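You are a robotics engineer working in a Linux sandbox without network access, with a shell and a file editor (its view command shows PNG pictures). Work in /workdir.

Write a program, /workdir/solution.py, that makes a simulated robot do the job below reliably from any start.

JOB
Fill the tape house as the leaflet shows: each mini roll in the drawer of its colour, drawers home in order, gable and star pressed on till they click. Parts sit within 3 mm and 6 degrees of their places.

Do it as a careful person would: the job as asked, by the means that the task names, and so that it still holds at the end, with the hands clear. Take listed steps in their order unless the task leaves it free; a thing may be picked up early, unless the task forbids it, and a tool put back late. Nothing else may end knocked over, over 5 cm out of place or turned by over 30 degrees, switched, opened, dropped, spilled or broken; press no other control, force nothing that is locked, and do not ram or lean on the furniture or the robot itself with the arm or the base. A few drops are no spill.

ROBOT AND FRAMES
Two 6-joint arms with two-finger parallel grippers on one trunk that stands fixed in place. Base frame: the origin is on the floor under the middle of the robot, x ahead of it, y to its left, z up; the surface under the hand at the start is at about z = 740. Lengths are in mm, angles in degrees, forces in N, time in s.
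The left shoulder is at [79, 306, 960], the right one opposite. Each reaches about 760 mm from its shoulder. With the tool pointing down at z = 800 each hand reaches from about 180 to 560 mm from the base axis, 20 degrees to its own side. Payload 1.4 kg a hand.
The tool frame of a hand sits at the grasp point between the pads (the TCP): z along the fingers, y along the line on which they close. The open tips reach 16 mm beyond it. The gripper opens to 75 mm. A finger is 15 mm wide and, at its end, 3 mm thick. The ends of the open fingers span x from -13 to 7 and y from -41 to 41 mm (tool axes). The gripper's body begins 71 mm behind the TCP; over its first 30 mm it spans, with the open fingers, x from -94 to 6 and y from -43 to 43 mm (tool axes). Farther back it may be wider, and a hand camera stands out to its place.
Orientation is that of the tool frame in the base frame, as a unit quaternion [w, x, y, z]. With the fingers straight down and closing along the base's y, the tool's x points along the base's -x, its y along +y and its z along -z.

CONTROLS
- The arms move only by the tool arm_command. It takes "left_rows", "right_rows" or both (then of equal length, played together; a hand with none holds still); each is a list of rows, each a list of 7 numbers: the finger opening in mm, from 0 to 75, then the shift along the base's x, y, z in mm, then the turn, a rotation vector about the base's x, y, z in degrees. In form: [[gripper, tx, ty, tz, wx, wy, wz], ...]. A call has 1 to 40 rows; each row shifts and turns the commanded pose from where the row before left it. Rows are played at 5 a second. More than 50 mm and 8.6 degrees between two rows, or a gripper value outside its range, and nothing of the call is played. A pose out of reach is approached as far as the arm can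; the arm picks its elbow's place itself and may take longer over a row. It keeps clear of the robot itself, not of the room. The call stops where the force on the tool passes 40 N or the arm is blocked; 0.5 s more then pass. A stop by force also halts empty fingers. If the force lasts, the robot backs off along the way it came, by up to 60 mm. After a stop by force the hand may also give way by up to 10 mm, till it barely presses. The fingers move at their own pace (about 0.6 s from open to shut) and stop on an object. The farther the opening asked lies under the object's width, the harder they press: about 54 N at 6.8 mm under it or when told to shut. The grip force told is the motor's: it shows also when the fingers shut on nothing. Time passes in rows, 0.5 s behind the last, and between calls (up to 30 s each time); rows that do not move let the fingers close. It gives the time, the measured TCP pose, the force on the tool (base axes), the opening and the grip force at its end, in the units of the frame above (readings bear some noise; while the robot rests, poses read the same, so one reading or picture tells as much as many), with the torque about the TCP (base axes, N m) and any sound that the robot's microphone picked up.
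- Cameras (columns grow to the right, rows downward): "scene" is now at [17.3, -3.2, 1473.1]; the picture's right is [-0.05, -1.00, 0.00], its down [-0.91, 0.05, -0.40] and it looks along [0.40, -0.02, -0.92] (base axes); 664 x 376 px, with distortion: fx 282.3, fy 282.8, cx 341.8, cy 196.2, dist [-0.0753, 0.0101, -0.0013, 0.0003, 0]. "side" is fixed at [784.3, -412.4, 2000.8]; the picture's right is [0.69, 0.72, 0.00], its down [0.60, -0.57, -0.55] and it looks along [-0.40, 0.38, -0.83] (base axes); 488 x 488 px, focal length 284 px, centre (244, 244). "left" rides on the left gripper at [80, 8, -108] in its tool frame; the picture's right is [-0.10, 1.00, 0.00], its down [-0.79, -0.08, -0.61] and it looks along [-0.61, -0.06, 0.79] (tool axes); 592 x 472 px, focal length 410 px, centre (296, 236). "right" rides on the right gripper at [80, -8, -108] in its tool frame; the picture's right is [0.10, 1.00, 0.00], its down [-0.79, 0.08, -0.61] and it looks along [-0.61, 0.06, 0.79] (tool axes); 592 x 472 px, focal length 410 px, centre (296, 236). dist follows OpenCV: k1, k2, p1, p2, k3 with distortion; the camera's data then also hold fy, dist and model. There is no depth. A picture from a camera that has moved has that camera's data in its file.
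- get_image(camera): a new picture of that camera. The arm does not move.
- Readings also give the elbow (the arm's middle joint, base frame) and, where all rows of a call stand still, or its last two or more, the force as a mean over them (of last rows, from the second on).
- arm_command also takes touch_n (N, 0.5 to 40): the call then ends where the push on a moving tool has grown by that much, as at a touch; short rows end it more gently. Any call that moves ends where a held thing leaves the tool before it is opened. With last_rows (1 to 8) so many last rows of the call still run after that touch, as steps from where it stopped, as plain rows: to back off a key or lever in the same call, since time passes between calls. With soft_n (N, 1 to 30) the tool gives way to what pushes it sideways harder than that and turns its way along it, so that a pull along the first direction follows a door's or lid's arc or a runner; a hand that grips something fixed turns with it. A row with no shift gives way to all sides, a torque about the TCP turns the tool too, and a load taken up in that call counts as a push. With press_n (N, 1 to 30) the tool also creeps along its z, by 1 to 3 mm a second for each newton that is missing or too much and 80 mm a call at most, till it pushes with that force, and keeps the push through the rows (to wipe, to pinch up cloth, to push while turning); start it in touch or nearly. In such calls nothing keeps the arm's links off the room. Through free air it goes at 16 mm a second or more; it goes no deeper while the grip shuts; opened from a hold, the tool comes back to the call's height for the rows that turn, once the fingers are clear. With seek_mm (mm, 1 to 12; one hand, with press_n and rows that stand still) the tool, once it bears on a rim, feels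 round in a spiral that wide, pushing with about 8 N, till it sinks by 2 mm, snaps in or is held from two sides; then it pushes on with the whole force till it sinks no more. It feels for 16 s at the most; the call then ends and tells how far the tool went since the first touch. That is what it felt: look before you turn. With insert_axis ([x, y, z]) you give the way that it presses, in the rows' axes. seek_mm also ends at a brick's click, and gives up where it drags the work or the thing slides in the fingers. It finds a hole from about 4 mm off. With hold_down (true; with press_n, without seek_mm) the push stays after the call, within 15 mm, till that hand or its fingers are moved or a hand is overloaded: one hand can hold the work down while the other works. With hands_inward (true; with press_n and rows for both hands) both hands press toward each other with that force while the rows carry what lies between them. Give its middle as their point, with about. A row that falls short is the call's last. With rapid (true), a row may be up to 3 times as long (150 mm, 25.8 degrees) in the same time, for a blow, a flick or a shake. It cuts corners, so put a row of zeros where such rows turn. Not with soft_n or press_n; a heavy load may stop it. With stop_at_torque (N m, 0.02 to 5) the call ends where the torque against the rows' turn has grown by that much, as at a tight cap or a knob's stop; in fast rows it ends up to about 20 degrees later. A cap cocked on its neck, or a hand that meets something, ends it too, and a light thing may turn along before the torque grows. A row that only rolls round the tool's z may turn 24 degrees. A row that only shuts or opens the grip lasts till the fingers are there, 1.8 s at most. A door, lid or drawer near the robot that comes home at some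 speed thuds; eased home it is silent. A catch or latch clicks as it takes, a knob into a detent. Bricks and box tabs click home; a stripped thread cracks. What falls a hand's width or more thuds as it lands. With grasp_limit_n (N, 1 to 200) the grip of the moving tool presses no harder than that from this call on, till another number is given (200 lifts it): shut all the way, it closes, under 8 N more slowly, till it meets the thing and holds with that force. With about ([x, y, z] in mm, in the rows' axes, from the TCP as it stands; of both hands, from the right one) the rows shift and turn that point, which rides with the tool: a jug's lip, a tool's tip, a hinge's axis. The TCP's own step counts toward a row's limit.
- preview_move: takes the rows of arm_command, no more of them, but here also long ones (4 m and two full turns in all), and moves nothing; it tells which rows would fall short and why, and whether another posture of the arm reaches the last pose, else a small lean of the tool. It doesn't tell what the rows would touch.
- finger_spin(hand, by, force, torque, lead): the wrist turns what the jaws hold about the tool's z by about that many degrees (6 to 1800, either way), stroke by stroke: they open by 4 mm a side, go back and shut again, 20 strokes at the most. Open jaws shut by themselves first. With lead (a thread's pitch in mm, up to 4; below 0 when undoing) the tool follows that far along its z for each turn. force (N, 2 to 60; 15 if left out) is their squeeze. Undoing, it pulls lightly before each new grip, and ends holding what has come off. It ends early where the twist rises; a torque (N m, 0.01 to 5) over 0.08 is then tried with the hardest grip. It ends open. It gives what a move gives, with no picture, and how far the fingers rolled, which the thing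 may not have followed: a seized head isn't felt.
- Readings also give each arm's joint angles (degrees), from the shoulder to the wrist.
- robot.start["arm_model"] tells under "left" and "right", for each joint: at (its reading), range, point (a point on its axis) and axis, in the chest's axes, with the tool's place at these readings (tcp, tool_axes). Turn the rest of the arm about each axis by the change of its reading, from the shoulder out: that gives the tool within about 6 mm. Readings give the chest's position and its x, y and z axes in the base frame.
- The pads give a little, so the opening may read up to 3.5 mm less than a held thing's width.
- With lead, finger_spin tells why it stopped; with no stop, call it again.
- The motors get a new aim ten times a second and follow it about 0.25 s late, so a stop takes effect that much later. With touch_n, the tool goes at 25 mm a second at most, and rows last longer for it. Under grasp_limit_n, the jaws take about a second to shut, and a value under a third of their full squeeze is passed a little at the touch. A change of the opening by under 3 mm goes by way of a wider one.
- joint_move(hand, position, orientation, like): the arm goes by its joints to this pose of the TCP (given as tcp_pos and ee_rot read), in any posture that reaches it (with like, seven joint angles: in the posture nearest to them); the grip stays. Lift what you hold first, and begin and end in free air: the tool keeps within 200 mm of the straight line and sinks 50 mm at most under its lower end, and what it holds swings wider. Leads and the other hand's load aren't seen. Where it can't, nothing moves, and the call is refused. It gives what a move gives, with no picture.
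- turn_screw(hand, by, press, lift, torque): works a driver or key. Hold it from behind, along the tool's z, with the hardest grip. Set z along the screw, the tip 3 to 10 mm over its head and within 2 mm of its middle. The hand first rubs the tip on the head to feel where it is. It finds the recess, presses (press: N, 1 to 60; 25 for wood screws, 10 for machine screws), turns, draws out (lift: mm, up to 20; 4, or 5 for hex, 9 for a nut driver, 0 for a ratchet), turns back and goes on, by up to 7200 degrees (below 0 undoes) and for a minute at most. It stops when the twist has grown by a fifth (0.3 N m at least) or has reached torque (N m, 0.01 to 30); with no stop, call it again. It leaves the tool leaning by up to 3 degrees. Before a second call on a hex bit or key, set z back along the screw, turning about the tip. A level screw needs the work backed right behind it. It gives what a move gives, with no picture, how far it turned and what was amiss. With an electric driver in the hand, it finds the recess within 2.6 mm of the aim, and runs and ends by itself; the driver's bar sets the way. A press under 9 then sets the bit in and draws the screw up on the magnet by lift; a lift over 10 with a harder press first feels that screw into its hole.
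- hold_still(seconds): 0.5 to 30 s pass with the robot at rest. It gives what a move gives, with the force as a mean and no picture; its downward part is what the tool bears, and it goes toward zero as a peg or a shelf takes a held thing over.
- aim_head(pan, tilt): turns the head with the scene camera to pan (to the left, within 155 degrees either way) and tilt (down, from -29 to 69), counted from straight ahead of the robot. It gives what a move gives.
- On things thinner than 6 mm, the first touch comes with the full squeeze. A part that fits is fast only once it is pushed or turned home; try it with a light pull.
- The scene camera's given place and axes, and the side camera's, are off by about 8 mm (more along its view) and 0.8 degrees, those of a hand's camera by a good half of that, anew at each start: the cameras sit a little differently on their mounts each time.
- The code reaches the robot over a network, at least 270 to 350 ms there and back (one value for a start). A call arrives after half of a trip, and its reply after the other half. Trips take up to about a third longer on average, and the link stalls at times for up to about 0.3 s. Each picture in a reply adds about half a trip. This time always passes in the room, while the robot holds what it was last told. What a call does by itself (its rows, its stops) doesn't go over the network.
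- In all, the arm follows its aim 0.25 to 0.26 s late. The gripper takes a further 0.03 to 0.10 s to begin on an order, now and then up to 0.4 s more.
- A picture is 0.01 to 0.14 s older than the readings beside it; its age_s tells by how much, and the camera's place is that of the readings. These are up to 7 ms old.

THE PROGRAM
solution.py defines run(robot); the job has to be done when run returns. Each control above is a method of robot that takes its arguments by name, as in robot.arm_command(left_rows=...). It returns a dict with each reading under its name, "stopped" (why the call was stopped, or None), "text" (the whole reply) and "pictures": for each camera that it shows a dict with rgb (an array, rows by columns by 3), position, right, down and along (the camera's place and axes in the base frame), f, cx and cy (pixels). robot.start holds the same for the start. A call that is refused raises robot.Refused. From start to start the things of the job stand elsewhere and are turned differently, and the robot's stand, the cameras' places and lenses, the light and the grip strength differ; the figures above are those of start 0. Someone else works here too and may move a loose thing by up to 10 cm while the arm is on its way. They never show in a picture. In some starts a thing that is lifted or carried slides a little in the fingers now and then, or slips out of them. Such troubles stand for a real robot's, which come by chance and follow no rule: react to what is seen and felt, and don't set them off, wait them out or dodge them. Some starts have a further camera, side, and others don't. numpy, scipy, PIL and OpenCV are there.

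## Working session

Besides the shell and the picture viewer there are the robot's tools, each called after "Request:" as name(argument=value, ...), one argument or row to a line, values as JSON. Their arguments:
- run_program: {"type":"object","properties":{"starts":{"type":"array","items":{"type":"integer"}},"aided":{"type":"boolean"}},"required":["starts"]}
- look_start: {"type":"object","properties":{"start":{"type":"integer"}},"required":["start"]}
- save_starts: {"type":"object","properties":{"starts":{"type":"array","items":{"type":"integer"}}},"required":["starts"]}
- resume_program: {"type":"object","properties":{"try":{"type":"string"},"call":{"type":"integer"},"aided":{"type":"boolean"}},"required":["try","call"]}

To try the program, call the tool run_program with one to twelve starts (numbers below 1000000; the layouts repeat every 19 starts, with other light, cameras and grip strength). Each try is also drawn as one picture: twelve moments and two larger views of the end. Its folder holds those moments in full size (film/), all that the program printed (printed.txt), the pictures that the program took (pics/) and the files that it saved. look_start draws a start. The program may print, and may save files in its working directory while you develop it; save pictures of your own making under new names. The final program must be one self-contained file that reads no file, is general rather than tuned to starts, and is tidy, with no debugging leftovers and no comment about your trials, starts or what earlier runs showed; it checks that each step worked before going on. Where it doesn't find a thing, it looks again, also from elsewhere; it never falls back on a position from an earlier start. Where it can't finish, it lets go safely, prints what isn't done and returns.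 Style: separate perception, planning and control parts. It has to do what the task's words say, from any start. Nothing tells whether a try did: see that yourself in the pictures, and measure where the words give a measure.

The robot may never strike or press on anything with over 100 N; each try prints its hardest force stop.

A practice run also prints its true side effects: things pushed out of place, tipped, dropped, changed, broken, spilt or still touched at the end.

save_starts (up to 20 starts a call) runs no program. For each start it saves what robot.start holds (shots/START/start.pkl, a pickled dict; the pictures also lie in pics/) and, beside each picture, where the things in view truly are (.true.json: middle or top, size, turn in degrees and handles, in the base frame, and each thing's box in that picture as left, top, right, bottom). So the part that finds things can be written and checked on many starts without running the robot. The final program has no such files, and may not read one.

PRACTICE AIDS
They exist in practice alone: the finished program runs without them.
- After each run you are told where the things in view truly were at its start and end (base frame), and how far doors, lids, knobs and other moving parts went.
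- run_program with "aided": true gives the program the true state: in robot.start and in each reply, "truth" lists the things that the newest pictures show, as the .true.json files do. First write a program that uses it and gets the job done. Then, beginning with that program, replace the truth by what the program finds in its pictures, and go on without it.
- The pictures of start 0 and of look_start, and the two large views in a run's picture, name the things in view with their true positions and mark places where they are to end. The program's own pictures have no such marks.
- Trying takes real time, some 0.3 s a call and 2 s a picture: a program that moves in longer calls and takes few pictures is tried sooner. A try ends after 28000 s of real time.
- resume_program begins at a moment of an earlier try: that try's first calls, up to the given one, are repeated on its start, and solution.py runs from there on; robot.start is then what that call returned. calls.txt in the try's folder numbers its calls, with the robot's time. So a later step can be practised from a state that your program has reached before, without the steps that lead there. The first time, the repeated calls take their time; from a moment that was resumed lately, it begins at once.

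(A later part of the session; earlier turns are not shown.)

```bash
cd /workdir/dev/src; cat 70_control.py; awk 'length>120 {print FILENAME": "FNR": "length}' *.py
```

```text
# =============================================================================
# Control: moving a soft arm with friction in its joints
# =============================================================================

class Trouble(Exception):
    """A step did not go as planned."""


class NoWay(Trouble):
    """No clear way was found; nothing has moved."""


def required(plan, what):
    if plan is None:
        raise Trouble(f"there is no way to {what}")
    return plan


class Arm(ArmModel):
    """Moves one arm. Each joint is aimed ahead of its path by what its friction holds it back."""

    DRAG = np.array([0.26, 0.21, 0.42, 0.41, 0.34, 0.39]) + ArmModel.BACKLASH
    DRAG_BY_LOAD = np.array([0.0, 0.07, 0.0, 0.0, 0.0, 0.0])
    SAG = np.array([0.0, 0.0, 0.14, 0.06, 0.0, 0.0])
    SCATTER = np.array([0.09, 0.2, 0.3, 0.24, 0.14, 0.13])
    STIFFNESS = np.radians([80.0, 80.0, 80.0, 15.0, 10.0, 10.0])  # N m for each degree

    def __init__(self, robot, name, world):
        super().__init__(name, np.round(robot.start["chest position"]), world.estimate)
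        self.robot, self.world = robot, world
        self.clicked = False
        self.take(robot.start)
        self.aim = self.joints
        self.tool_from_camera = inverse(camera_of(robot.start["pictures"][name])) @ self.chain.tool(self.joints)
        self.aim_error = Estimate()
        self.aim_error.add(np.zeros(6), floating(0.7, 0.1))
        self.grip = MAX_OPENING
        self.load = self.grasp = None
        self.mishaps = []  # Tool poses at which something has failed.
        world.arms.append(self)

    def take(self, reply):
        joints = np.delete(reply[f"{self.name}_joint angles"], 2)
        self.read(self.chain.sharpen(joints, reply[f"{self.name}_tcp_pos"]), reply[f"{self.name}_gripper_width"])
        self.clicked |= "snap" in reply.get("heard", "")

    def play(self, aims, grip=None, **options):
        """Plays joint aims, one to a row, with one opening or one for each, and returns the reply."""
        grips = np.broadcast_to(self.grip if grip is None else grip, len(aims)).tolist()
        self.grip = grips[-1]
        targets = self.chain.tool(np.vstack([self.aim, aims]))
        rows = []
        for before, after, opening in zip(targets, targets[1:], grips):
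            step = np.r_[after[:3, 3] - before[:3, 3], turn_vector(after[:3, :3] @ before[:3, :3].T)]
            parts = math.ceil(max(np.linalg.norm(step[:3]) / 49.5, np.linalg.norm(step[3:]) / 8.5, 1))
            rows += [[float(opening), *(step / parts).tolist()]] * parts
        for first in range(0, len(rows), 40):
            try:
                reply = self.robot.arm_command(**{f"{self.name}_rows": rows[first:first + 40]}, **options)
            except self.robot.Refused as refusal:
                raise Trouble(f"a move of the {self.name} arm was refused: {refusal}") from refusal
            for arm in self.world.arms:
                arm.take(reply)
            if reply["stopped"] or "out of reach" in reply["text"]:
                self.aim = self.joints
                self.aim_error.loosen(np.arange(6), floating(5.0, 0.8))
                self.mishaps.append(self.frames(aims[-1])[-1])
                raise Trouble(f"the {self.name} arm stopped: {reply['stopped'] or 'out of reach'}")
        self.aim = aims[-1]
        return reply

    def paced(self, tools, speed):
        """The joint angles along a path of tool poses, one for each row, eased in and out."""
        joints = self.solve(tools)
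        if slack(joints + (0, 0, 6, 0, 0, 0)).min() < -6.0:
            raise NoWay("a pose is out of reach")
        joints = unstretched(joints)
        ways = np.linalg.norm(np.diff(tools[:, :3, 3], axis=0), axis=1)
        turns = np.linalg.norm(turn_vector(tools[1:, :3, :3] @ tools[:-1, :3, :3].swapaxes(1, 2)), axis=1)
        swings = np.abs(np.diff(joints, axis=0)).max(axis=1)
        slowing = (speed / (35.0 + 7.0 * (joints[1:, 2] - 21.0))).clip(1)  # A stretched arm sways.
        progress = np.r_[0.0, np.cumsum(slowing * np.maximum(ways, 5.5 * np.maximum(turns, swings)) + 1e-6)]
        ease = 2 + (speed > 100)
        rows = np.arange(math.ceil(5 * progress[-1] / speed) + ease - 1)
        steps = np.minimum(np.minimum(rows + 1, len(rows) - rows), ease)
        marks = np.cumsum(np.r_[steps, np.zeros(3 * (joints[-1, 2] < 40))]) / steps.sum() * progress[-1]
        return np.stack([np.interp(marks, progress, column) for column in joints.T], axis=1)

    @property
    def angles(self):
        """The joints' readings without their backlash."""
        return self.joints - self.BACKLASH * self.heading

    def led(self, path):
        """The aims that draw the joints along a path. A joint with no way to go keeps its aim."""
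        aims, last = [self.aim], self.angles
        for joints, load in zip(path, self.chain.loads(path)):
            moving = np.abs(joints - last) > 0.03
            lead = (self.DRAG + self.DRAG_BY_LOAD * np.abs(load)) * np.sign(joints - last) - self.SAG
            aims.append(np.where(moving, joints + lead, aims[-1]))
            last = np.where(moving, joints, last)
        return np.array(aims[1:])

    def nudge(self, goal, spot, lever):
        """A small correction by as few joints as will do, as each one that moves comes to rest a little off.

        What counts is the place of a spot in the tool's frame, and the turn at a lever's length.
        """
        centred = step_map(pose(-carry(self.pose, spot)))
        weights = np.repeat([1.0, np.radians(lever)], 3)
        rates = weights[:, None] * (centred @ self.chain.twists(self.frames(self.joints)))
        miss = weights * (centred @ step_map(self.pose) @ to_step(inverse(self.pose) @ goal))
        options = []
        for chosen in itertools.product((0, 1), repeat=6):
            step = np.linalg.lstsq(rates * chosen, miss, rcond=0.02)[0]
            scatter = (rates * chosen * self.SCATTER) ** 2
            options.append((((rates @ step - miss) ** 2).sum() + scatter.sum() + 0.02 * step @ step, step))
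        step = min(options[1:], key=lambda option: option[0])[1]
        self.move(unstretched(self.angles + np.outer((0.5, 1.0, 1.0), step)))

    def follow(self, tools, speed=200.0, grip=None, **options):
        return self.move(self.paced(tools, speed), grip, **options)

    def move(self, path, grip=None, touching=False, **options):
        before = self.aim
        reply = self.play(self.led(path), grip, **options)
        if touching:
            self.aim_error.loosen(np.arange(6), floating(1.5, 0.5))
        else:
            self.check_aim(path[-1], self.aim != before)
        return reply

    def check_aim(self, goal, moved):
        """Rows are relative, so the robot's aim is known only from where free moves come to rest."""
        frames = self.chain.frames(self.aim)
        rates = np.linalg.solve(self.chain.twists(frames), step_map(pose(frames[-1][:3, 3])))
        rates[:, 3:] = rates[:, 3:] @ frames[-1][:3, :3]
        self.aim_error.absorb(rates[moved], (self.angles - goal)[moved], np.diag((1.5 * self.SCATTER[moved]) ** 2))
        self.aim = self.aim + rates @ self.aim_error.mean
        self.aim_error.loosen(np.arange(6), floating(0.12, 0.04))
        self.aim_error.mean[:] = 0.0

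    def levers(self, spot):
        """The torque (N m) on each joint for a newton along each axis at a spot."""
        return np.degrees(step_map(pose(-spot)) @ self.chain.twists(self.frames(self.joints)))[:3] / 1000

    def press(self, tool, spot, force):
        """Bears down on a spot with the tool at a pose, and lets up. Each joint is aimed past it by what it gives."""
        levers = -self.levers(spot)[2]
        lead = force * levers / self.STIFFNESS + self.DRAG * np.tanh(levers / 0.03)
        self.aim_error.loosen(np.arange(6), floating(1.5, 0.5))
        return self.play(self.solve(tool) + np.outer((0.1, 0.25, 0.45, 0.65, 0.85, 1, 1, 1, 0.6, 0.2, 0.05), lead))

    def wipe(self, tool, spot, force):
        """Slides to a pose, bearing down lightly on a spot."""
        levers, way = self.levers(spot), self.solve(tool) - self.angles
        heading = (levers @ way)[:2] / np.linalg.norm((levers @ way)[:2])
        down, along = -force * levers[2] / self.STIFFNESS, 0.5 * force * heading @ levers[:2] / self.STIFFNESS
        self.aim_error.loosen(np.arange(6), floating(0.5, 0.2))
        return self.play(self.angles - self.SAG + down + np.outer(np.arange(8) / 7, way)
                         + np.outer((0, 0.5, 1, 1, 1, 1, 1, 1), along + self.DRAG * np.tanh(way / 0.08)))

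    def straight(self, *goals, speed=80.0, **options):
        corners = [self.pose, *goals]
        return self.follow(np.concatenate([between(a, b, 6) for a, b in zip(corners, goals)]), speed, **options)

    @property
    def other(self):
        return next(arm for arm in self.world.arms if arm is not self)

    def travel(self, goal, grip=None, speed=200.0, alone=True, may_back_out=True):
        """Moves clear of all things. Where there is little room, the fingers open only at the goal."""
        if alone:
            self.other.park()
        space, widest = Space(self.world, self, with_other_hand=True), max(grip or 0.0, self.opening)
        for opening, room in ((widest, 12.0), (self.opening, 12.0), (self.opening, 4.0)):
            tools = route(space, self.pose, goal, opening, room)
            if tools is not None:
                self.follow(tools, speed, grip if opening == widest else None)
                return None if opening == widest else self.set_grip(grip)
        tools = way_out(space, self.opening) if may_back_out else None
        if tools is not None:
            self.follow(tools, 40.0, touching=True)
            return self.travel(goal, grip, speed, alone, may_back_out=False)
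        self.mishaps.append(goal)
        raise NoWay(f"the {self.name} arm finds no clear way")

    def set_grip(self, grip, **options):
        try:
            self.play([self.aim], grip, **options)
        except Trouble:  # The aim was out of reach, and has been reset.
            self.play([self.aim], grip, **options)

    def picture(self):
        """Takes a picture with the hand's camera, once the arm has come to rest."""
        for _ in range(5):
            before = self.pose
            reply = self.robot.get_image(camera=self.name)
            data = reply["pictures"][self.name]
            self.clicked |= "snap" in reply.get("heard", "")
            self.read(self.chain.solve(camera_of(data) @ self.tool_from_camera), self.opening)
            if np.linalg.norm((self.pose - before)[:3, 3]) < 3.5:
                break
            self.take(self.robot.hold_still(seconds=1.5))
        return Picture(data)

    def look(self, *wanted, leniency=0.0):
        return self.world.observe(self, self.picture(), wanted, leniency)

    def park(self):
        rest = upright(*self.chain.shoulder[:2], 1010.0, 12.0 * self.chain.side) @ shift(190.0) @ FINGERS_DOWN
        if np.abs(self.solve(rest) - self.joints).max() > 8:
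            try:
                self.travel(rest, alone=False)
            except Trouble:
                self.shy_away()
                self.travel(rest, alone=False)

    def shy_away(self):
        """Backs away from the other arm, by the first short way that is clear and that the robot allows."""
        for x, y, z in ((-25, 25, 0), (-35, 0, 0), (0, 35, 0), (-20, 20, -20), (0, 0, 30)):
            tools = between(self.pose, shift(x, y * self.chain.side, z) @ self.pose, 4)[1:]
            if Space(self.world, self).room(tools, self.opening).min() > 5.0:
                with contextlib.suppress(Trouble):
                    return self.play(self.solve(tools))
60_routes.py: 155: 121
64_moves.py: 116: 121
64_moves.py: 330: 122
66_steps.py: 78: 121
66_steps.py: 145: 124
75_skills.py: 205: 121
85_job.py: 267: 122
```

```bash
cd /workdir/dev/src; cat 60_routes.py 66_steps.py
```

```text
# =============================================================================
# Planning: room around the arm, and routes through it
# =============================================================================

def balls(points, radius):
    return np.c_[points, np.full(len(points), radius)]


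FINGER_BALLS = np.vstack([balls(finger.skin, 0.0) for finger in FINGERS.values()])
BODY_BALLS = np.vstack([balls(box(np.linspace(-82, -6, 5), np.linspace(-44, 44, 6), (-78, -92)), 13.0),
                        balls(box((-87, -74), np.linspace(-34, 34, 5), [-51]), 9.0),
                        balls(box([-44], [0], (-115, -140, -165)), 42.0), balls(box((0, 25, 50), [0], [-122]), 15.0),
                        balls(box([81], (-8, 8), [-112]), 17.5)])
FINGER_SIDES = np.repeat(list(FINGERS), [len(finger.skin) for finger in FINGERS.values()])
# The forearm and the wrist, with the distance that the robot keeps between its arms.
LINKS = [Shape([prism(circle(radius, 8, (x, 0)), 2, (-50, length))], 50.0)
         for radius, x, length in ((70, FOREARM[0] / 2, 260), (60, 0, 95))]
FAR = 40.0
# The things that can hide another one, and the room that a line of sight needs from them.
SCREENS = {HOUSE: 8.0, GABLE: 8.0, LEAFLET: 14.0, DRAWER: 1.0}
# The robot's body, as the front, the half width and the height of a low part and a high part.
TRUNK = ((187.0, 430.0, 865.0), (95.0, 1000.0, 1000.0))


def placed(things):
    """Things as obstacles: shapes with poses."""
    return [(thing.shape, thing.pose) for thing in things]


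def arm_parts(arm, tool, opening):
    """An arm from its elbow on as obstacles, with its tool at a pose."""
    frames = arm.frames(arm.solve(tool))
    return [*hand_parts(tool, opening), (WRIST, tool), *zip(LINKS, frames[2:4])]


def skin_of(things, frame):
    """Points all over some things, in a frame."""
    return np.vstack([np.zeros((0, 3)), *(carry(inverse(frame) @ thing.pose, thing.shape.skin) for thing in things)])


def room_among(obstacles, points, radii=0.0):
    """For each row of points, the least distance of their balls from any obstacle."""
    radii = np.broadcast_to(radii, points.shape[1])
    room = np.full(len(points), FAR)
    low, high = points.min(axis=1) - radii.max(), points.max(axis=1) + radii.max()
    for shape, place in obstacles:
        corners = carry(place, box(*shape.bulk.bounds.T))
        bottom, top = corners.min(axis=0) - 0.7 * FAR, corners.max(axis=0) + 0.7 * FAR
        rows = np.flatnonzero(((low < top) & (high > bottom)).all(axis=1))
        near = points[rows]
        row, column = np.nonzero(((near + radii[:, None] > bottom) & (near - radii[:, None] < top)).all(axis=2))
        if len(row):
            gaps = shape.bulk.distance(carry(inverse(place), near[row, column])) - radii[column]
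            np.minimum.at(room, rows[row], gaps)
    return room


class Space:
    """The room that an arm, and what it holds, has among the things.

    A wall may stand at the table's rim, unless the arm already is beyond it.
    """

    def __init__(self, world, arm, ignore=(), with_other_hand=False):
        self.world, self.arm = world, arm
        load = skin_of([thing for thing in world.things if thing.root is arm and thing not in ignore], arm.pose)
        self.carried = np.vstack([FINGER_BALLS, BODY_BALLS, balls(load, 0.0)])
        self.obstacles = placed(thing for thing in world.things if thing.root is not arm and thing not in ignore)
        self.obstacles += [part for other in world.arms if with_other_hand and other is not arm
                           for part in arm_parts(other, other.pose, other.opening)]
        points, radii = self.balls(arm.pose[None], arm.joints[None], np.array([arm.opening]))
        self.beyond_rim = max(RIM_WIDTH, (radii - world.inside_rims(points)).max() + 3.0)

    def balls(self, tools, joints, openings):
        """The centres of the balls that fill the load, the hand and the forearm, and their radii."""
        frames = self.arm.frames(joints)
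        hand = carry(tools, self.carried[:, :3])
        hand[:, :len(FINGER_SIDES)] += FINGER_SIDES[:, None] * (tools[:, :3, 1] * openings[:, None] / 2)[:, None]
        links = [carry(frames[2], box([FOREARM[0] / 2], [0], (0, 65, 130, 195))),
                 carry(frames[3], [(0, 0, 0), (0, 0, 50)])]
        return np.concatenate([hand, *links], axis=1), np.r_[self.carried[:, 3], np.full(6, 45.0)]

    def room(self, tools, openings, least_slack=1.5):
        """The room at each tool pose: below zero in a collision or out of reach."""
        joints = self.arm.solve(tools)
        room = np.full(len(tools), -50.0)
        able = slack(joints) > least_slack
        if able.any():
            points, radii = self.balls(tools[able], joints[able], np.broadcast_to(openings, len(tools))[able])
            inside = self.world.inside_rims(points) + self.beyond_rim - radii
            as_read = carry(self.arm.chain.tool(joints[able]), BODY_BALLS[:, :3])
            as_read[..., 1] = np.abs(as_read[..., 1])
            ahead = [(as_read - corner).max(axis=-1) for corner in TRUNK]
            room[able] = np.min([room_among(self.obstacles, points, radii), inside.min(axis=1),
                                 (np.min(ahead, axis=0) - BODY_BALLS[:, 3]).min(axis=1) + 5.0,
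                                 (points[..., 2] - radii).min(axis=1) - TABLE], axis=0)
        return room

    def blind(self, tools, heights=0.0, screens=None):
        """Whether something hides the fingers' place at each tool pose from the camera, raised by some height."""
        tips = carry(tools, [(0, 0, 10)])
        eyes = carry(shift(z=heights) @ tools, [self.arm.mount[:3, 3]])
        sight = eyes + (tips - eyes) * np.linspace(0, 0.73, 9)[:, None]
        hidden = [(room_among([part], sight) < SCREENS[part[0]]) & (room_among([part], tips) > 2)
                  for part in screens or self.obstacles if part[0] in SCREENS]
        return np.any([np.zeros(len(tools)), *hidden], axis=0)


def to_polar(arm, tool):
    """A tool pose as bearing, radius and height from the shoulder's axis, twist, and two angles of swing."""
    x, y, _ = tool[:3, 3] - arm.chain.shoulder
    bearing = math.degrees(math.atan2(y, x))
    hand = turn("z", -bearing) @ tool @ FINGERS_DOWN
    twist = yaw_of(hand)
    return np.r_[bearing, math.hypot(x, y), tool[2, 3], twist, turn_vector((turn("z", -twist) @ hand)[:3, :3])[:2]]


def from_polar(arm, polar):
    bearing, radius, height, twist = polar.T[:4]
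    swing = identities([len(polar)])
    swing[:, :3, :3] = Rotation.from_rotvec(np.c_[polar[:, 4:], np.zeros(len(polar))], degrees=True).as_matrix()
    return upright(*arm.chain.shoulder[:2], height, bearing) @ upright(radius, 0, 0, twist) @ swing @ FINGERS_DOWN


POLAR_SCALE = np.array([7.5, 1.0, 1.0, 3.0, 4.0, 4.0])


def route(space, start, goal, opening, wanted_room=12.0):
    """Tool poses that lead from start to goal clear of all things, low where possible; None if there is no way."""
    arm = space.arm
    ends = np.array([to_polar(arm, start), to_polar(arm, goal)])
    lifts, pulls = grid((0, 30, 65, 100, 150, 210), (0, 70, 160))
    detours = np.c_[np.zeros(len(lifts)), -pulls, lifts, np.zeros((len(lifts), 3))][1:]
    nodes = np.vstack([ends, *(end + detours for end in ends)])
    nodes = np.vstack([nodes, *(np.c_[nodes[2:, :3], np.tile(end[3:], (len(nodes) - 2, 1))] for end in ends)])
    nodes = nodes[np.sort(np.unique(np.c_[nodes, np.arange(len(nodes)) == 1].round(), axis=0, return_index=True)[1])]
    least_slack = min(1.5, slack(arm.solve(start)) - 1.0)
    rooms = space.room(from_polar(arm, nodes), opening, least_slack)
    if rooms[1] <= -50:
        return None
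    ends_room = rooms[:2].clip(None, wanted_room)
    nodes = nodes[(rooms > wanted_room) | (np.arange(len(nodes)) < 2)]
    lengths = np.linalg.norm((nodes[:, None] - nodes) * POLAR_SCALE, axis=2)
    costs, legs = lengths + 30.0, {}
    while True:
        way = shortest_way(costs)
        if way is None:
            return None
        for a, b in zip(way, way[1:]):
            if (a, b) not in legs:
                leg = np.linspace(nodes[a], nodes[b], int(lengths[a, b] / 14) + 2)
                from_ends = np.linalg.norm((leg[:, None] - ends) * POLAR_SCALE, axis=2)
                needed = np.where(from_ends < 45, ends_room - 1.0, (ends_room - 1.0).clip(0) + 0.15 * (from_ends - 45))
                legs[a, b] = from_polar(arm, leg)
                if (space.room(legs[a, b], opening, least_slack) < needed.min(axis=1).clip(None, wanted_room))[1:].any():
                    costs[a, b] = np.inf
                    break
        else:
            return np.concatenate([legs[a, b] for a, b in zip(way, way[1:])])


def way_out(space, opening):
    """Tool poses that lead up from a tight place with as much room as can be had, or None."""
    x, y, z = grid((-8, 0, 8), (-8, 0, 8), (40, 70, 100))
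    shares = np.linspace(0, 1, 12)[:, None]
    ways = shift(x * (3 * shares).clip(0, 1), y * (3 * shares).clip(0, 1), z * shares ** 2) @ space.arm.pose
    rooms = space.room(ways.reshape(-1, 4, 4), opening, slack(space.arm.joints).clip(None, 2) - 1).reshape(12, -1)
    merits = (rooms[1:].min(axis=0) - rooms[0]).clip(None, 0) + (rooms[-1].clip(None, 14) - rooms[0]) / 2 - z / 100
    return ways[:, merits.argmax()] if merits.max() > 0 else None


def shortest_way(costs):
    """The cheapest chain of nodes from node 0 to node 1."""
    total, before = np.full(len(costs), np.inf), np.zeros(len(costs), int)
    total[0] = 0.0
    for _ in range(4):
        through = total[:, None] + costs
        better = through.min(axis=0) < total
        total[better], before[better] = through.min(axis=0)[better], through.argmin(axis=0)[better]
    way = [1]
    while np.isfinite(total[1]) and way[0] != 0:
        way.insert(0, before[way[0]])
    return way if way[0] == 0 else None


def best_view(world, weights, highest_only=False):
    """The arm and tool pose from which the most of the weighted table spots show, and how well each one does."""
    options = []
    wanted = np.flatnonzero(weights > 0.03 * weights.max())
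    stations = ((280, 1000), (430, 960), (250, 940), (380, 900), (520, 940), (550, 890))[:2 if highest_only else None]
    bearings, yaws, tilts = grid(np.arange(-42, 57, 14), (-60, -30, 0, 30, 60), (-22, 0, 15, 30))
    for arm in world.arms:
        tools = np.concatenate([upright(*arm.chain.shoulder[:2], height, -arm.chain.side * bearings) @ shift(radius)
                                @ pointing(yaws, tilts) for radius, height in stations])
        if arm.chain.side not in world.rims:
            tools = tools[arm.chain.side * (tools[:, 1, 3] - arm.chain.shoulder[1]) < -30]
        tools = tools[Space(world, arm).room(tools, arm.opening) > 25]
        points = carry(inverse(tools @ arm.mount), TABLE_SPOTS[wanted])
        across, down = (points[..., k] / points[..., 2].clip(1) for k in (0, 1))
        inside = (np.abs(across) < 0.62) & (down > -0.48) & (down < np.where(np.abs(across) > 0.3, 0.4, -0.05))
        scores = inside * plainness(points)
        for k in np.argsort(-(scores @ weights[wanted]))[:40]:
            shown = np.zeros(len(weights))
            shown[wanted] = scores[k]
            for thing in world.things:
                if thing.shape not in SMALL and shown.any():
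                    back = inverse(thing.pose)
                    eye = (back @ tools[k] @ arm.mount)[:3, 3]
                    shown[shown > 0] *= ~thing.shape.bulk.hides(carry(back, TABLE_SPOTS[shown > 0]), eye)
            way = np.abs(arm.solve(tools[k]) - arm.joints).max()
            options.append((shown @ weights / (1 + way / 200), arm, tools[k], shown))
    return max(options, key=lambda option: option[0])[1:]
# =============================================================================
# Planning: the steps of the job
# =============================================================================

WORK_ZONE = Shape([box((-205, 95), (-150, 150), (0, 30))], 50.0)
WORK_PLACE = upright(440.0, 20.0, TABLE, 0.0)


def astray(places):
    """How far poses of the house are from those at which both arms can work on it."""
    middles = (places @ shift(42.0))[..., :2, 3] - (WORK_PLACE @ shift(42.0))[:2, 3]
    return np.linalg.norm(middles * (1.0, 0.7), axis=-1) + 2.0 * np.abs(yaw_of(places))


def displacement(shape, places, home):
    """How far the corners of a shape are from where they would be at its home, at the most."""
    corners = box(*shape.bulk.bounds.T)
    return np.linalg.norm(carry(places, corners) - carry(home, corners), axis=-1).max(axis=-1)


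def handy(world, house, thing):
    """Whether a small part could be taken with the house anywhere about its work place."""
    grasps, places = GRASPS[thing.shape], shift(*grid((0, 25), (-20, 20))) @ WORK_PLACE
    for arm in world.arms:
        space = Space(world, arm, ignore=world.family(house))
        space.obstacles += [(HOUSE, place) for place in places] * bool(thing.pose[0, 3] > 560)
        if np.isfinite(landing_costs(space, thing.pose @ np.array([grasp.seat for grasp in grasps]), grasps)).any():
            return True
    return False


def plan_house_slide(world, house):
    """A slide that brings the house nearer to its work place, or else one after which it can be gripped."""
    holds = list(itertools.product(world.arms, GRASPS[HOUSE]))
    choices = shoves(world, house, WORK_PLACE)
    return (plan_slide(world, house, [choice for choice in choices if choice[0].width], astray, 12.0)
            or plan_slide(world, house, choices, lambda places: awkwardness(places, holds), 3.0))


def plan_fetching(world, thing, ignore=()):
    """A way to draw a small part nearer with the fingers' very tips."""
    choices = list((core_hooks if thing.shape is ROLL else wall_pinches)(thing, outward(world, thing)))
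    return (plan_slide(world, thing, choices, lambda places: remoteness(world, places), 10.0, ignore)
            or plan_slide(world, thing, choices, lambda places: remoteness(world, places, 0.0), 20.0, ignore))


def barriers(world, thing):
    """The things that bar the way to a small part, each with the zone that it has to leave. A filled house is last."""
    small = [other for other in world.things if other.shape in SMALL and not other.bearer and other is not thing
             and gap(other.pose, thing.pose) < 150 and graspable(world, other)]
    large = sorted((other for other in world.things if other.shape in (HOUSE, HOLDER, BLOCK)),
                   key=lambda other: len(world.borne_by(other)) * (2 if other.shape is HOUSE else 1))
    for ignore in (*([other] for other in small + large), small + large):
        ignored = [member for other in ignore for member in world.family(other)]
        moves = [Move(cost, arm, grasp, thing.pose) for arm in world.arms
                 for cost, grasp in takeable(world, arm, thing.pose, GRASPS[thing.shape], ignored)]
        move = min(moves, key=lambda move: move.cost, default=None) or plan_fetching(world, thing, ignore)
        if move:
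            way = swept(world, thing, move, 100.0)
            for other in sorted(ignore, key=lambda other: -intrusion([way], other.shape, other.pose[None])[0])[:2]:
                yield other, way


def plan_aside(world, thing, zones):
    """A slide that takes a large thing out of some zones, and not far from its home."""
    def score(places):
        return 3.0 * intrusion(zones, thing.shape, places) + 0.2 * displacement(thing.shape, places, thing.home)

    return plan_slide(world, thing, shoves(world, thing, thing.home), score, 5.0)


def plan_clearing(world, thing, shunned):
    """A way to lift a small part to a free place outside the shunned shapes."""
    return plan_carry(world, thing, *free_places(world, thing, shunned))


def landings(world, arm, goals):
    """For each goal of a load, the best tool pose and its cost. What the hand cannot undo of a swing, the table does."""
    thing, grasp = arm.load, arm.grasp
    swing, shares = to_step(thing.place @ grasp.seat), np.linspace(1.0, 0.0, 5)
    seats = grasp.seat @ inverse(np.array([from_step(share * swing) for share in shares]))
    heights = carry(seats @ thing.place, thing.shape.skin)[..., 2].min(axis=1) - thing.shape.skin[:, 2].min()
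    tools, space = goals @ (shift(z=-heights) @ seats)[:, None], Space(world, arm, ignore=world.family(thing))
    costs = np.array([landing_costs(space, row, [grasp] * len(goals)) for row in tools])
    costs += 4.0 * np.linalg.norm(swing[3:]) * (1 - shares[:, None])
    return tools[costs.argmin(axis=0), np.arange(len(goals))], costs.min(axis=0)


def plan_setting_down(world, arm):
    """A place for what an arm holds, or None: a free one for a small part, and else the stand that it came from."""
    stands = [thing.pose @ seat for stand, part, seat in STANDS.values() if part is arm.load.shape
              for thing in world.of(stand)]
    goals, costs = (stands[0] @ turn("z", (0.0, 180.0)), 0.0) if stands else free_places(world, arm.load, [])
    costs = costs + landings(world, arm, goals)[1]
    return goals[costs.argmin()] if np.isfinite(costs).any() else None


def insertion_cost(world, arm, house, drawer):
    cubby, side = CUBBIES[drawer.name], arm.chain.side
    stages = np.array([entering(cubby, side, *stage) for stage in (BEFORE_CUBBY, *sum(glides(cubby), ()))])
    pushes = cubby @ shift(np.array([5.0, -45.0])) @ PUSHING_SEAT
    tools = house.pose @ np.vstack([stages @ STOWING_GRASP.seat, pushes, [cubby @ CHECKING_SEATS[side]]])
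    room = Space(world, arm, ignore=world.family(house) + world.family(drawer)).room(tools, 60.0).min()
    return strain(arm, tools).max() + 3.0 * max(0.0, 8.0 - room) if room > 2.0 else np.inf


def plan_stowing(world, house, drawer):
    """The cost and the arm for taking a drawer into its cubby."""
    options = [(cost + insertion_cost(world, arm, house, drawer), arm) for arm in world.arms
               for cost, _ in takeable(world, arm, drawer.pose, [STOWING_GRASP], world.family(drawer))]
    return min(options, key=lambda option: option[0], default=(np.inf, None))


def at_station(house, drawer):
    return (np.abs((inverse(house.pose) @ drawer.pose)[:2, 3] - (-105, 0)) < (30, 70)).all()


def plan_station(world, house, drawer):
    """A way to set a drawer down before the house, ready to be put in, or else turned toward that."""
    x, y, yaw = grid((-80, -92, -105, -120), (-60, 0, 60), np.arange(-180, 180, 15))
    goals = house.pose @ upright(x, y, 0, yaw)
    others = placed(thing for thing in world.things if thing.root is not drawer)
    free = room_among(others, carry(goals, DRAWER.skin)) > 12
    taking = np.min([landing_costs(Space(world, arm, world.family(drawer)), goals @ STOWING_GRASP.seat,
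                                   [STOWING_GRASP] * len(goals)) for arm in world.arms], axis=0)
    costs = np.minimum(2.0 * taking, 100.0) + np.abs(yaw) + np.abs(y) / 10 + (x + 120) / 3
    return plan_carry(world, drawer, goals[free], costs[free])


def plan_drop(world, roll, drawer):
    """A way to carry a roll to just above a drawer's rim."""
    goals = drawer.pose @ OVER_RIM @ turn("z", np.arange(-180.0, 180.0, 20.0))
    return plan_carry(world, roll, goals, np.zeros(len(goals)), [g for g in GRASPS[ROLL] if g.cost <= tilt_cost(30)])


def off_aim(roll):
    return (roll.place - ROLL_AIM)[:2, 3]


def centred(roll, allowed):
    return not roll.missed and np.linalg.norm(off_aim(roll)) < allowed


def plan_centring(world, roll):
    """An arm and two poses in the drawer's frame: with a fingertip in a roll's core, and with the roll drawn to its aim."""
    drawer, way = roll.bearer, -np.r_[off_aim(roll) + (0.01, 0.0), 0.0]
    way /= np.linalg.norm(way)
    tips = turn("z", np.arange(0.0, 360.0, 15.0)) @ dipped(pointing(0.0, 28.0), 19.5, 4.5)[0]
    seats, options = shift(*roll.place[:2, 3]) @ tips, []
    for arm in world.arms:
        space = Space(world, arm, ignore=world.family(drawer))
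        costs = landing_costs(space, drawer.pose @ seats, [Grasp(seat, 0.0, 20.0) for seat in seats])
        costs += np.abs(arm.solve(drawer.pose @ seats) - arm.joints).max(axis=1) / 3
        options.append((costs.min(), arm, costs.argmin()))
    cost, arm, best = min(options, key=lambda option: option[0])
    sunk = carry(tips[best], HOOK_POINTS)
    sunk = sunk[sunk[:, 2] < 19.5] * (1, 1, 0)
    free = (np.sqrt(CORE ** 2 - (sunk ** 2).sum(axis=1) + (sunk @ way) ** 2) - sunk @ way).min()
    return (arm, seats[best], ROLL_AIM @ pose(free * way) @ tips[best]) if np.isfinite(cost) else None


def mounting_seats(part):
    """Where a gable or a star may sit on its bearer; the star may face either way."""
    return np.array([GABLE_SEAT] if part.shape is GABLE else [STAR_SEAT, STAR_SEAT @ turn("z", 180.0)])


def mounting_strains(part, bearer):
    """For each of its seats, the worst strain on the arm that lowers a held part onto it."""
    goals = bearer.pose @ shift(z=np.array([[0.0], [PEG + 22.0]])) @ mounting_seats(part)
    return strain(part.bearer, goals @ inverse(part.place)).max(axis=0)


def plan_mounting(world, part, bearer):
    goals = bearer.pose @ mounting_seats(part)
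    return plan_carry(world, part, goals, np.zeros(len(goals)))


def plan_offering(world, part, bearer):
    """A slide of the stand after which its part is easier to take with a grasp that can also mount it."""
    stand, holds = part.bearer, []
    for arm, goal in itertools.product(world.arms, bearer.pose @ mounting_seats(part)):
        holds += [(arm, grasp._replace(seat=part.place @ grasp.seat, cost=cost))
                  for cost, grasp in takeable(world, arm, goal, GRASPS[part.shape], [part])]

    def score(places):
        return awkwardness(places, holds) + displacement(stand.shape, places, stand.pose) / 20

    return plan_slide(world, stand, shoves(world, stand, stand.pose), score, 3.0) if holds else None


def mounting_cost(world, part, bearer):
    """How hard it is to put a part on its bearer, from its stand or from the hand that holds it."""
    if part.bearer in world.arms:
        return mounting_strains(part, bearer).min()
    move = plan_mounting(world, part, bearer)
    return move.cost if move else np.inf


def plan_making_room(world, house, part, bearer):
    """A slide of the house to where a part is easier to mount on it."""
    goals, costs = shift(*grid((0, -25, -50), (0, -40, 40, -80, 80, 115))) @ house.pose, []
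    for goal in goals:
        way = gap(goal, house.pose)
        with house.supposed(goal):
            costs.append(min(500.0, mounting_cost(world, part, bearer)) + way / 10)

    def score(places):
        return np.array(costs)[gap(places[:, None], goals).argmin(axis=1)]

    return plan_slide(world, house, [(grasp, goals) for grasp in GRASPS[HOUSE]], score, 20.0)


def out_of_place(places, home):
    """How far poses are from a home, as a share of what may pass."""
    return np.maximum(gap(places, home) / 28.0, np.abs(wrap(yaw_of(places) - yaw_of(home))) / 16.0)


def plan_return(world, stand, ignore=()):
    """A slide of a stand to its home, or to where a square push takes it there, or else as near as a grip gets it."""
    home = stand.home

    def score(places):
        x, y = (inverse(home) @ places)[:, :2, 3].T
        return np.maximum(x, -0.3 * x) + np.abs(y) + 2.0 * np.abs(wrap(yaw_of(places) - yaw_of(home)))

    x, y, yaw = grid(np.arange(-40, 9, 8), (-16, 0, 16), np.arange(-20, 21, 5))
    near = shift(x, y) @ home @ turn("z", yaw)
    return (plan_slide(world, stand, shoves(world, stand, home), score, 4.0, ignore)
            or plan_slide(world, stand, [(grasp, near) for grasp in GRASPS[stand.shape]],
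                          lambda places: 100.0 * out_of_place(places, home), 20.0, ignore))


def plan_witness(world, arm, target, other, busy):
    """A tool pose from which an arm sees a target from its front, clear of the other arm at some poses; or None."""
    yaws, tilts, ways = grid(np.arange(-90.0, 91.0, 15.0), (30.0, 40.0, 50.0), np.arange(220.0, 350.0, 25.0))
    spots = carry(arm.mount, np.c_[np.zeros(len(ways)), -0.2 * ways, ways])
    tools = target @ pointing(yaws, tilts) @ shift(*-spots.T)
    space = Space(world, arm)
    space.obstacles += [part for tool in busy for part in arm_parts(other, tool, other.opening)]
    costs = strain(arm, tools) + np.abs(yaws + 35.0 * arm.chain.side) / 2 + np.abs(tilts - 42) / 2 + ways / 3
    costs[space.room(tools, MAX_OPENING) < 26] = np.inf
    return tools[costs.argmin()] if np.isfinite(costs).any() else None
```

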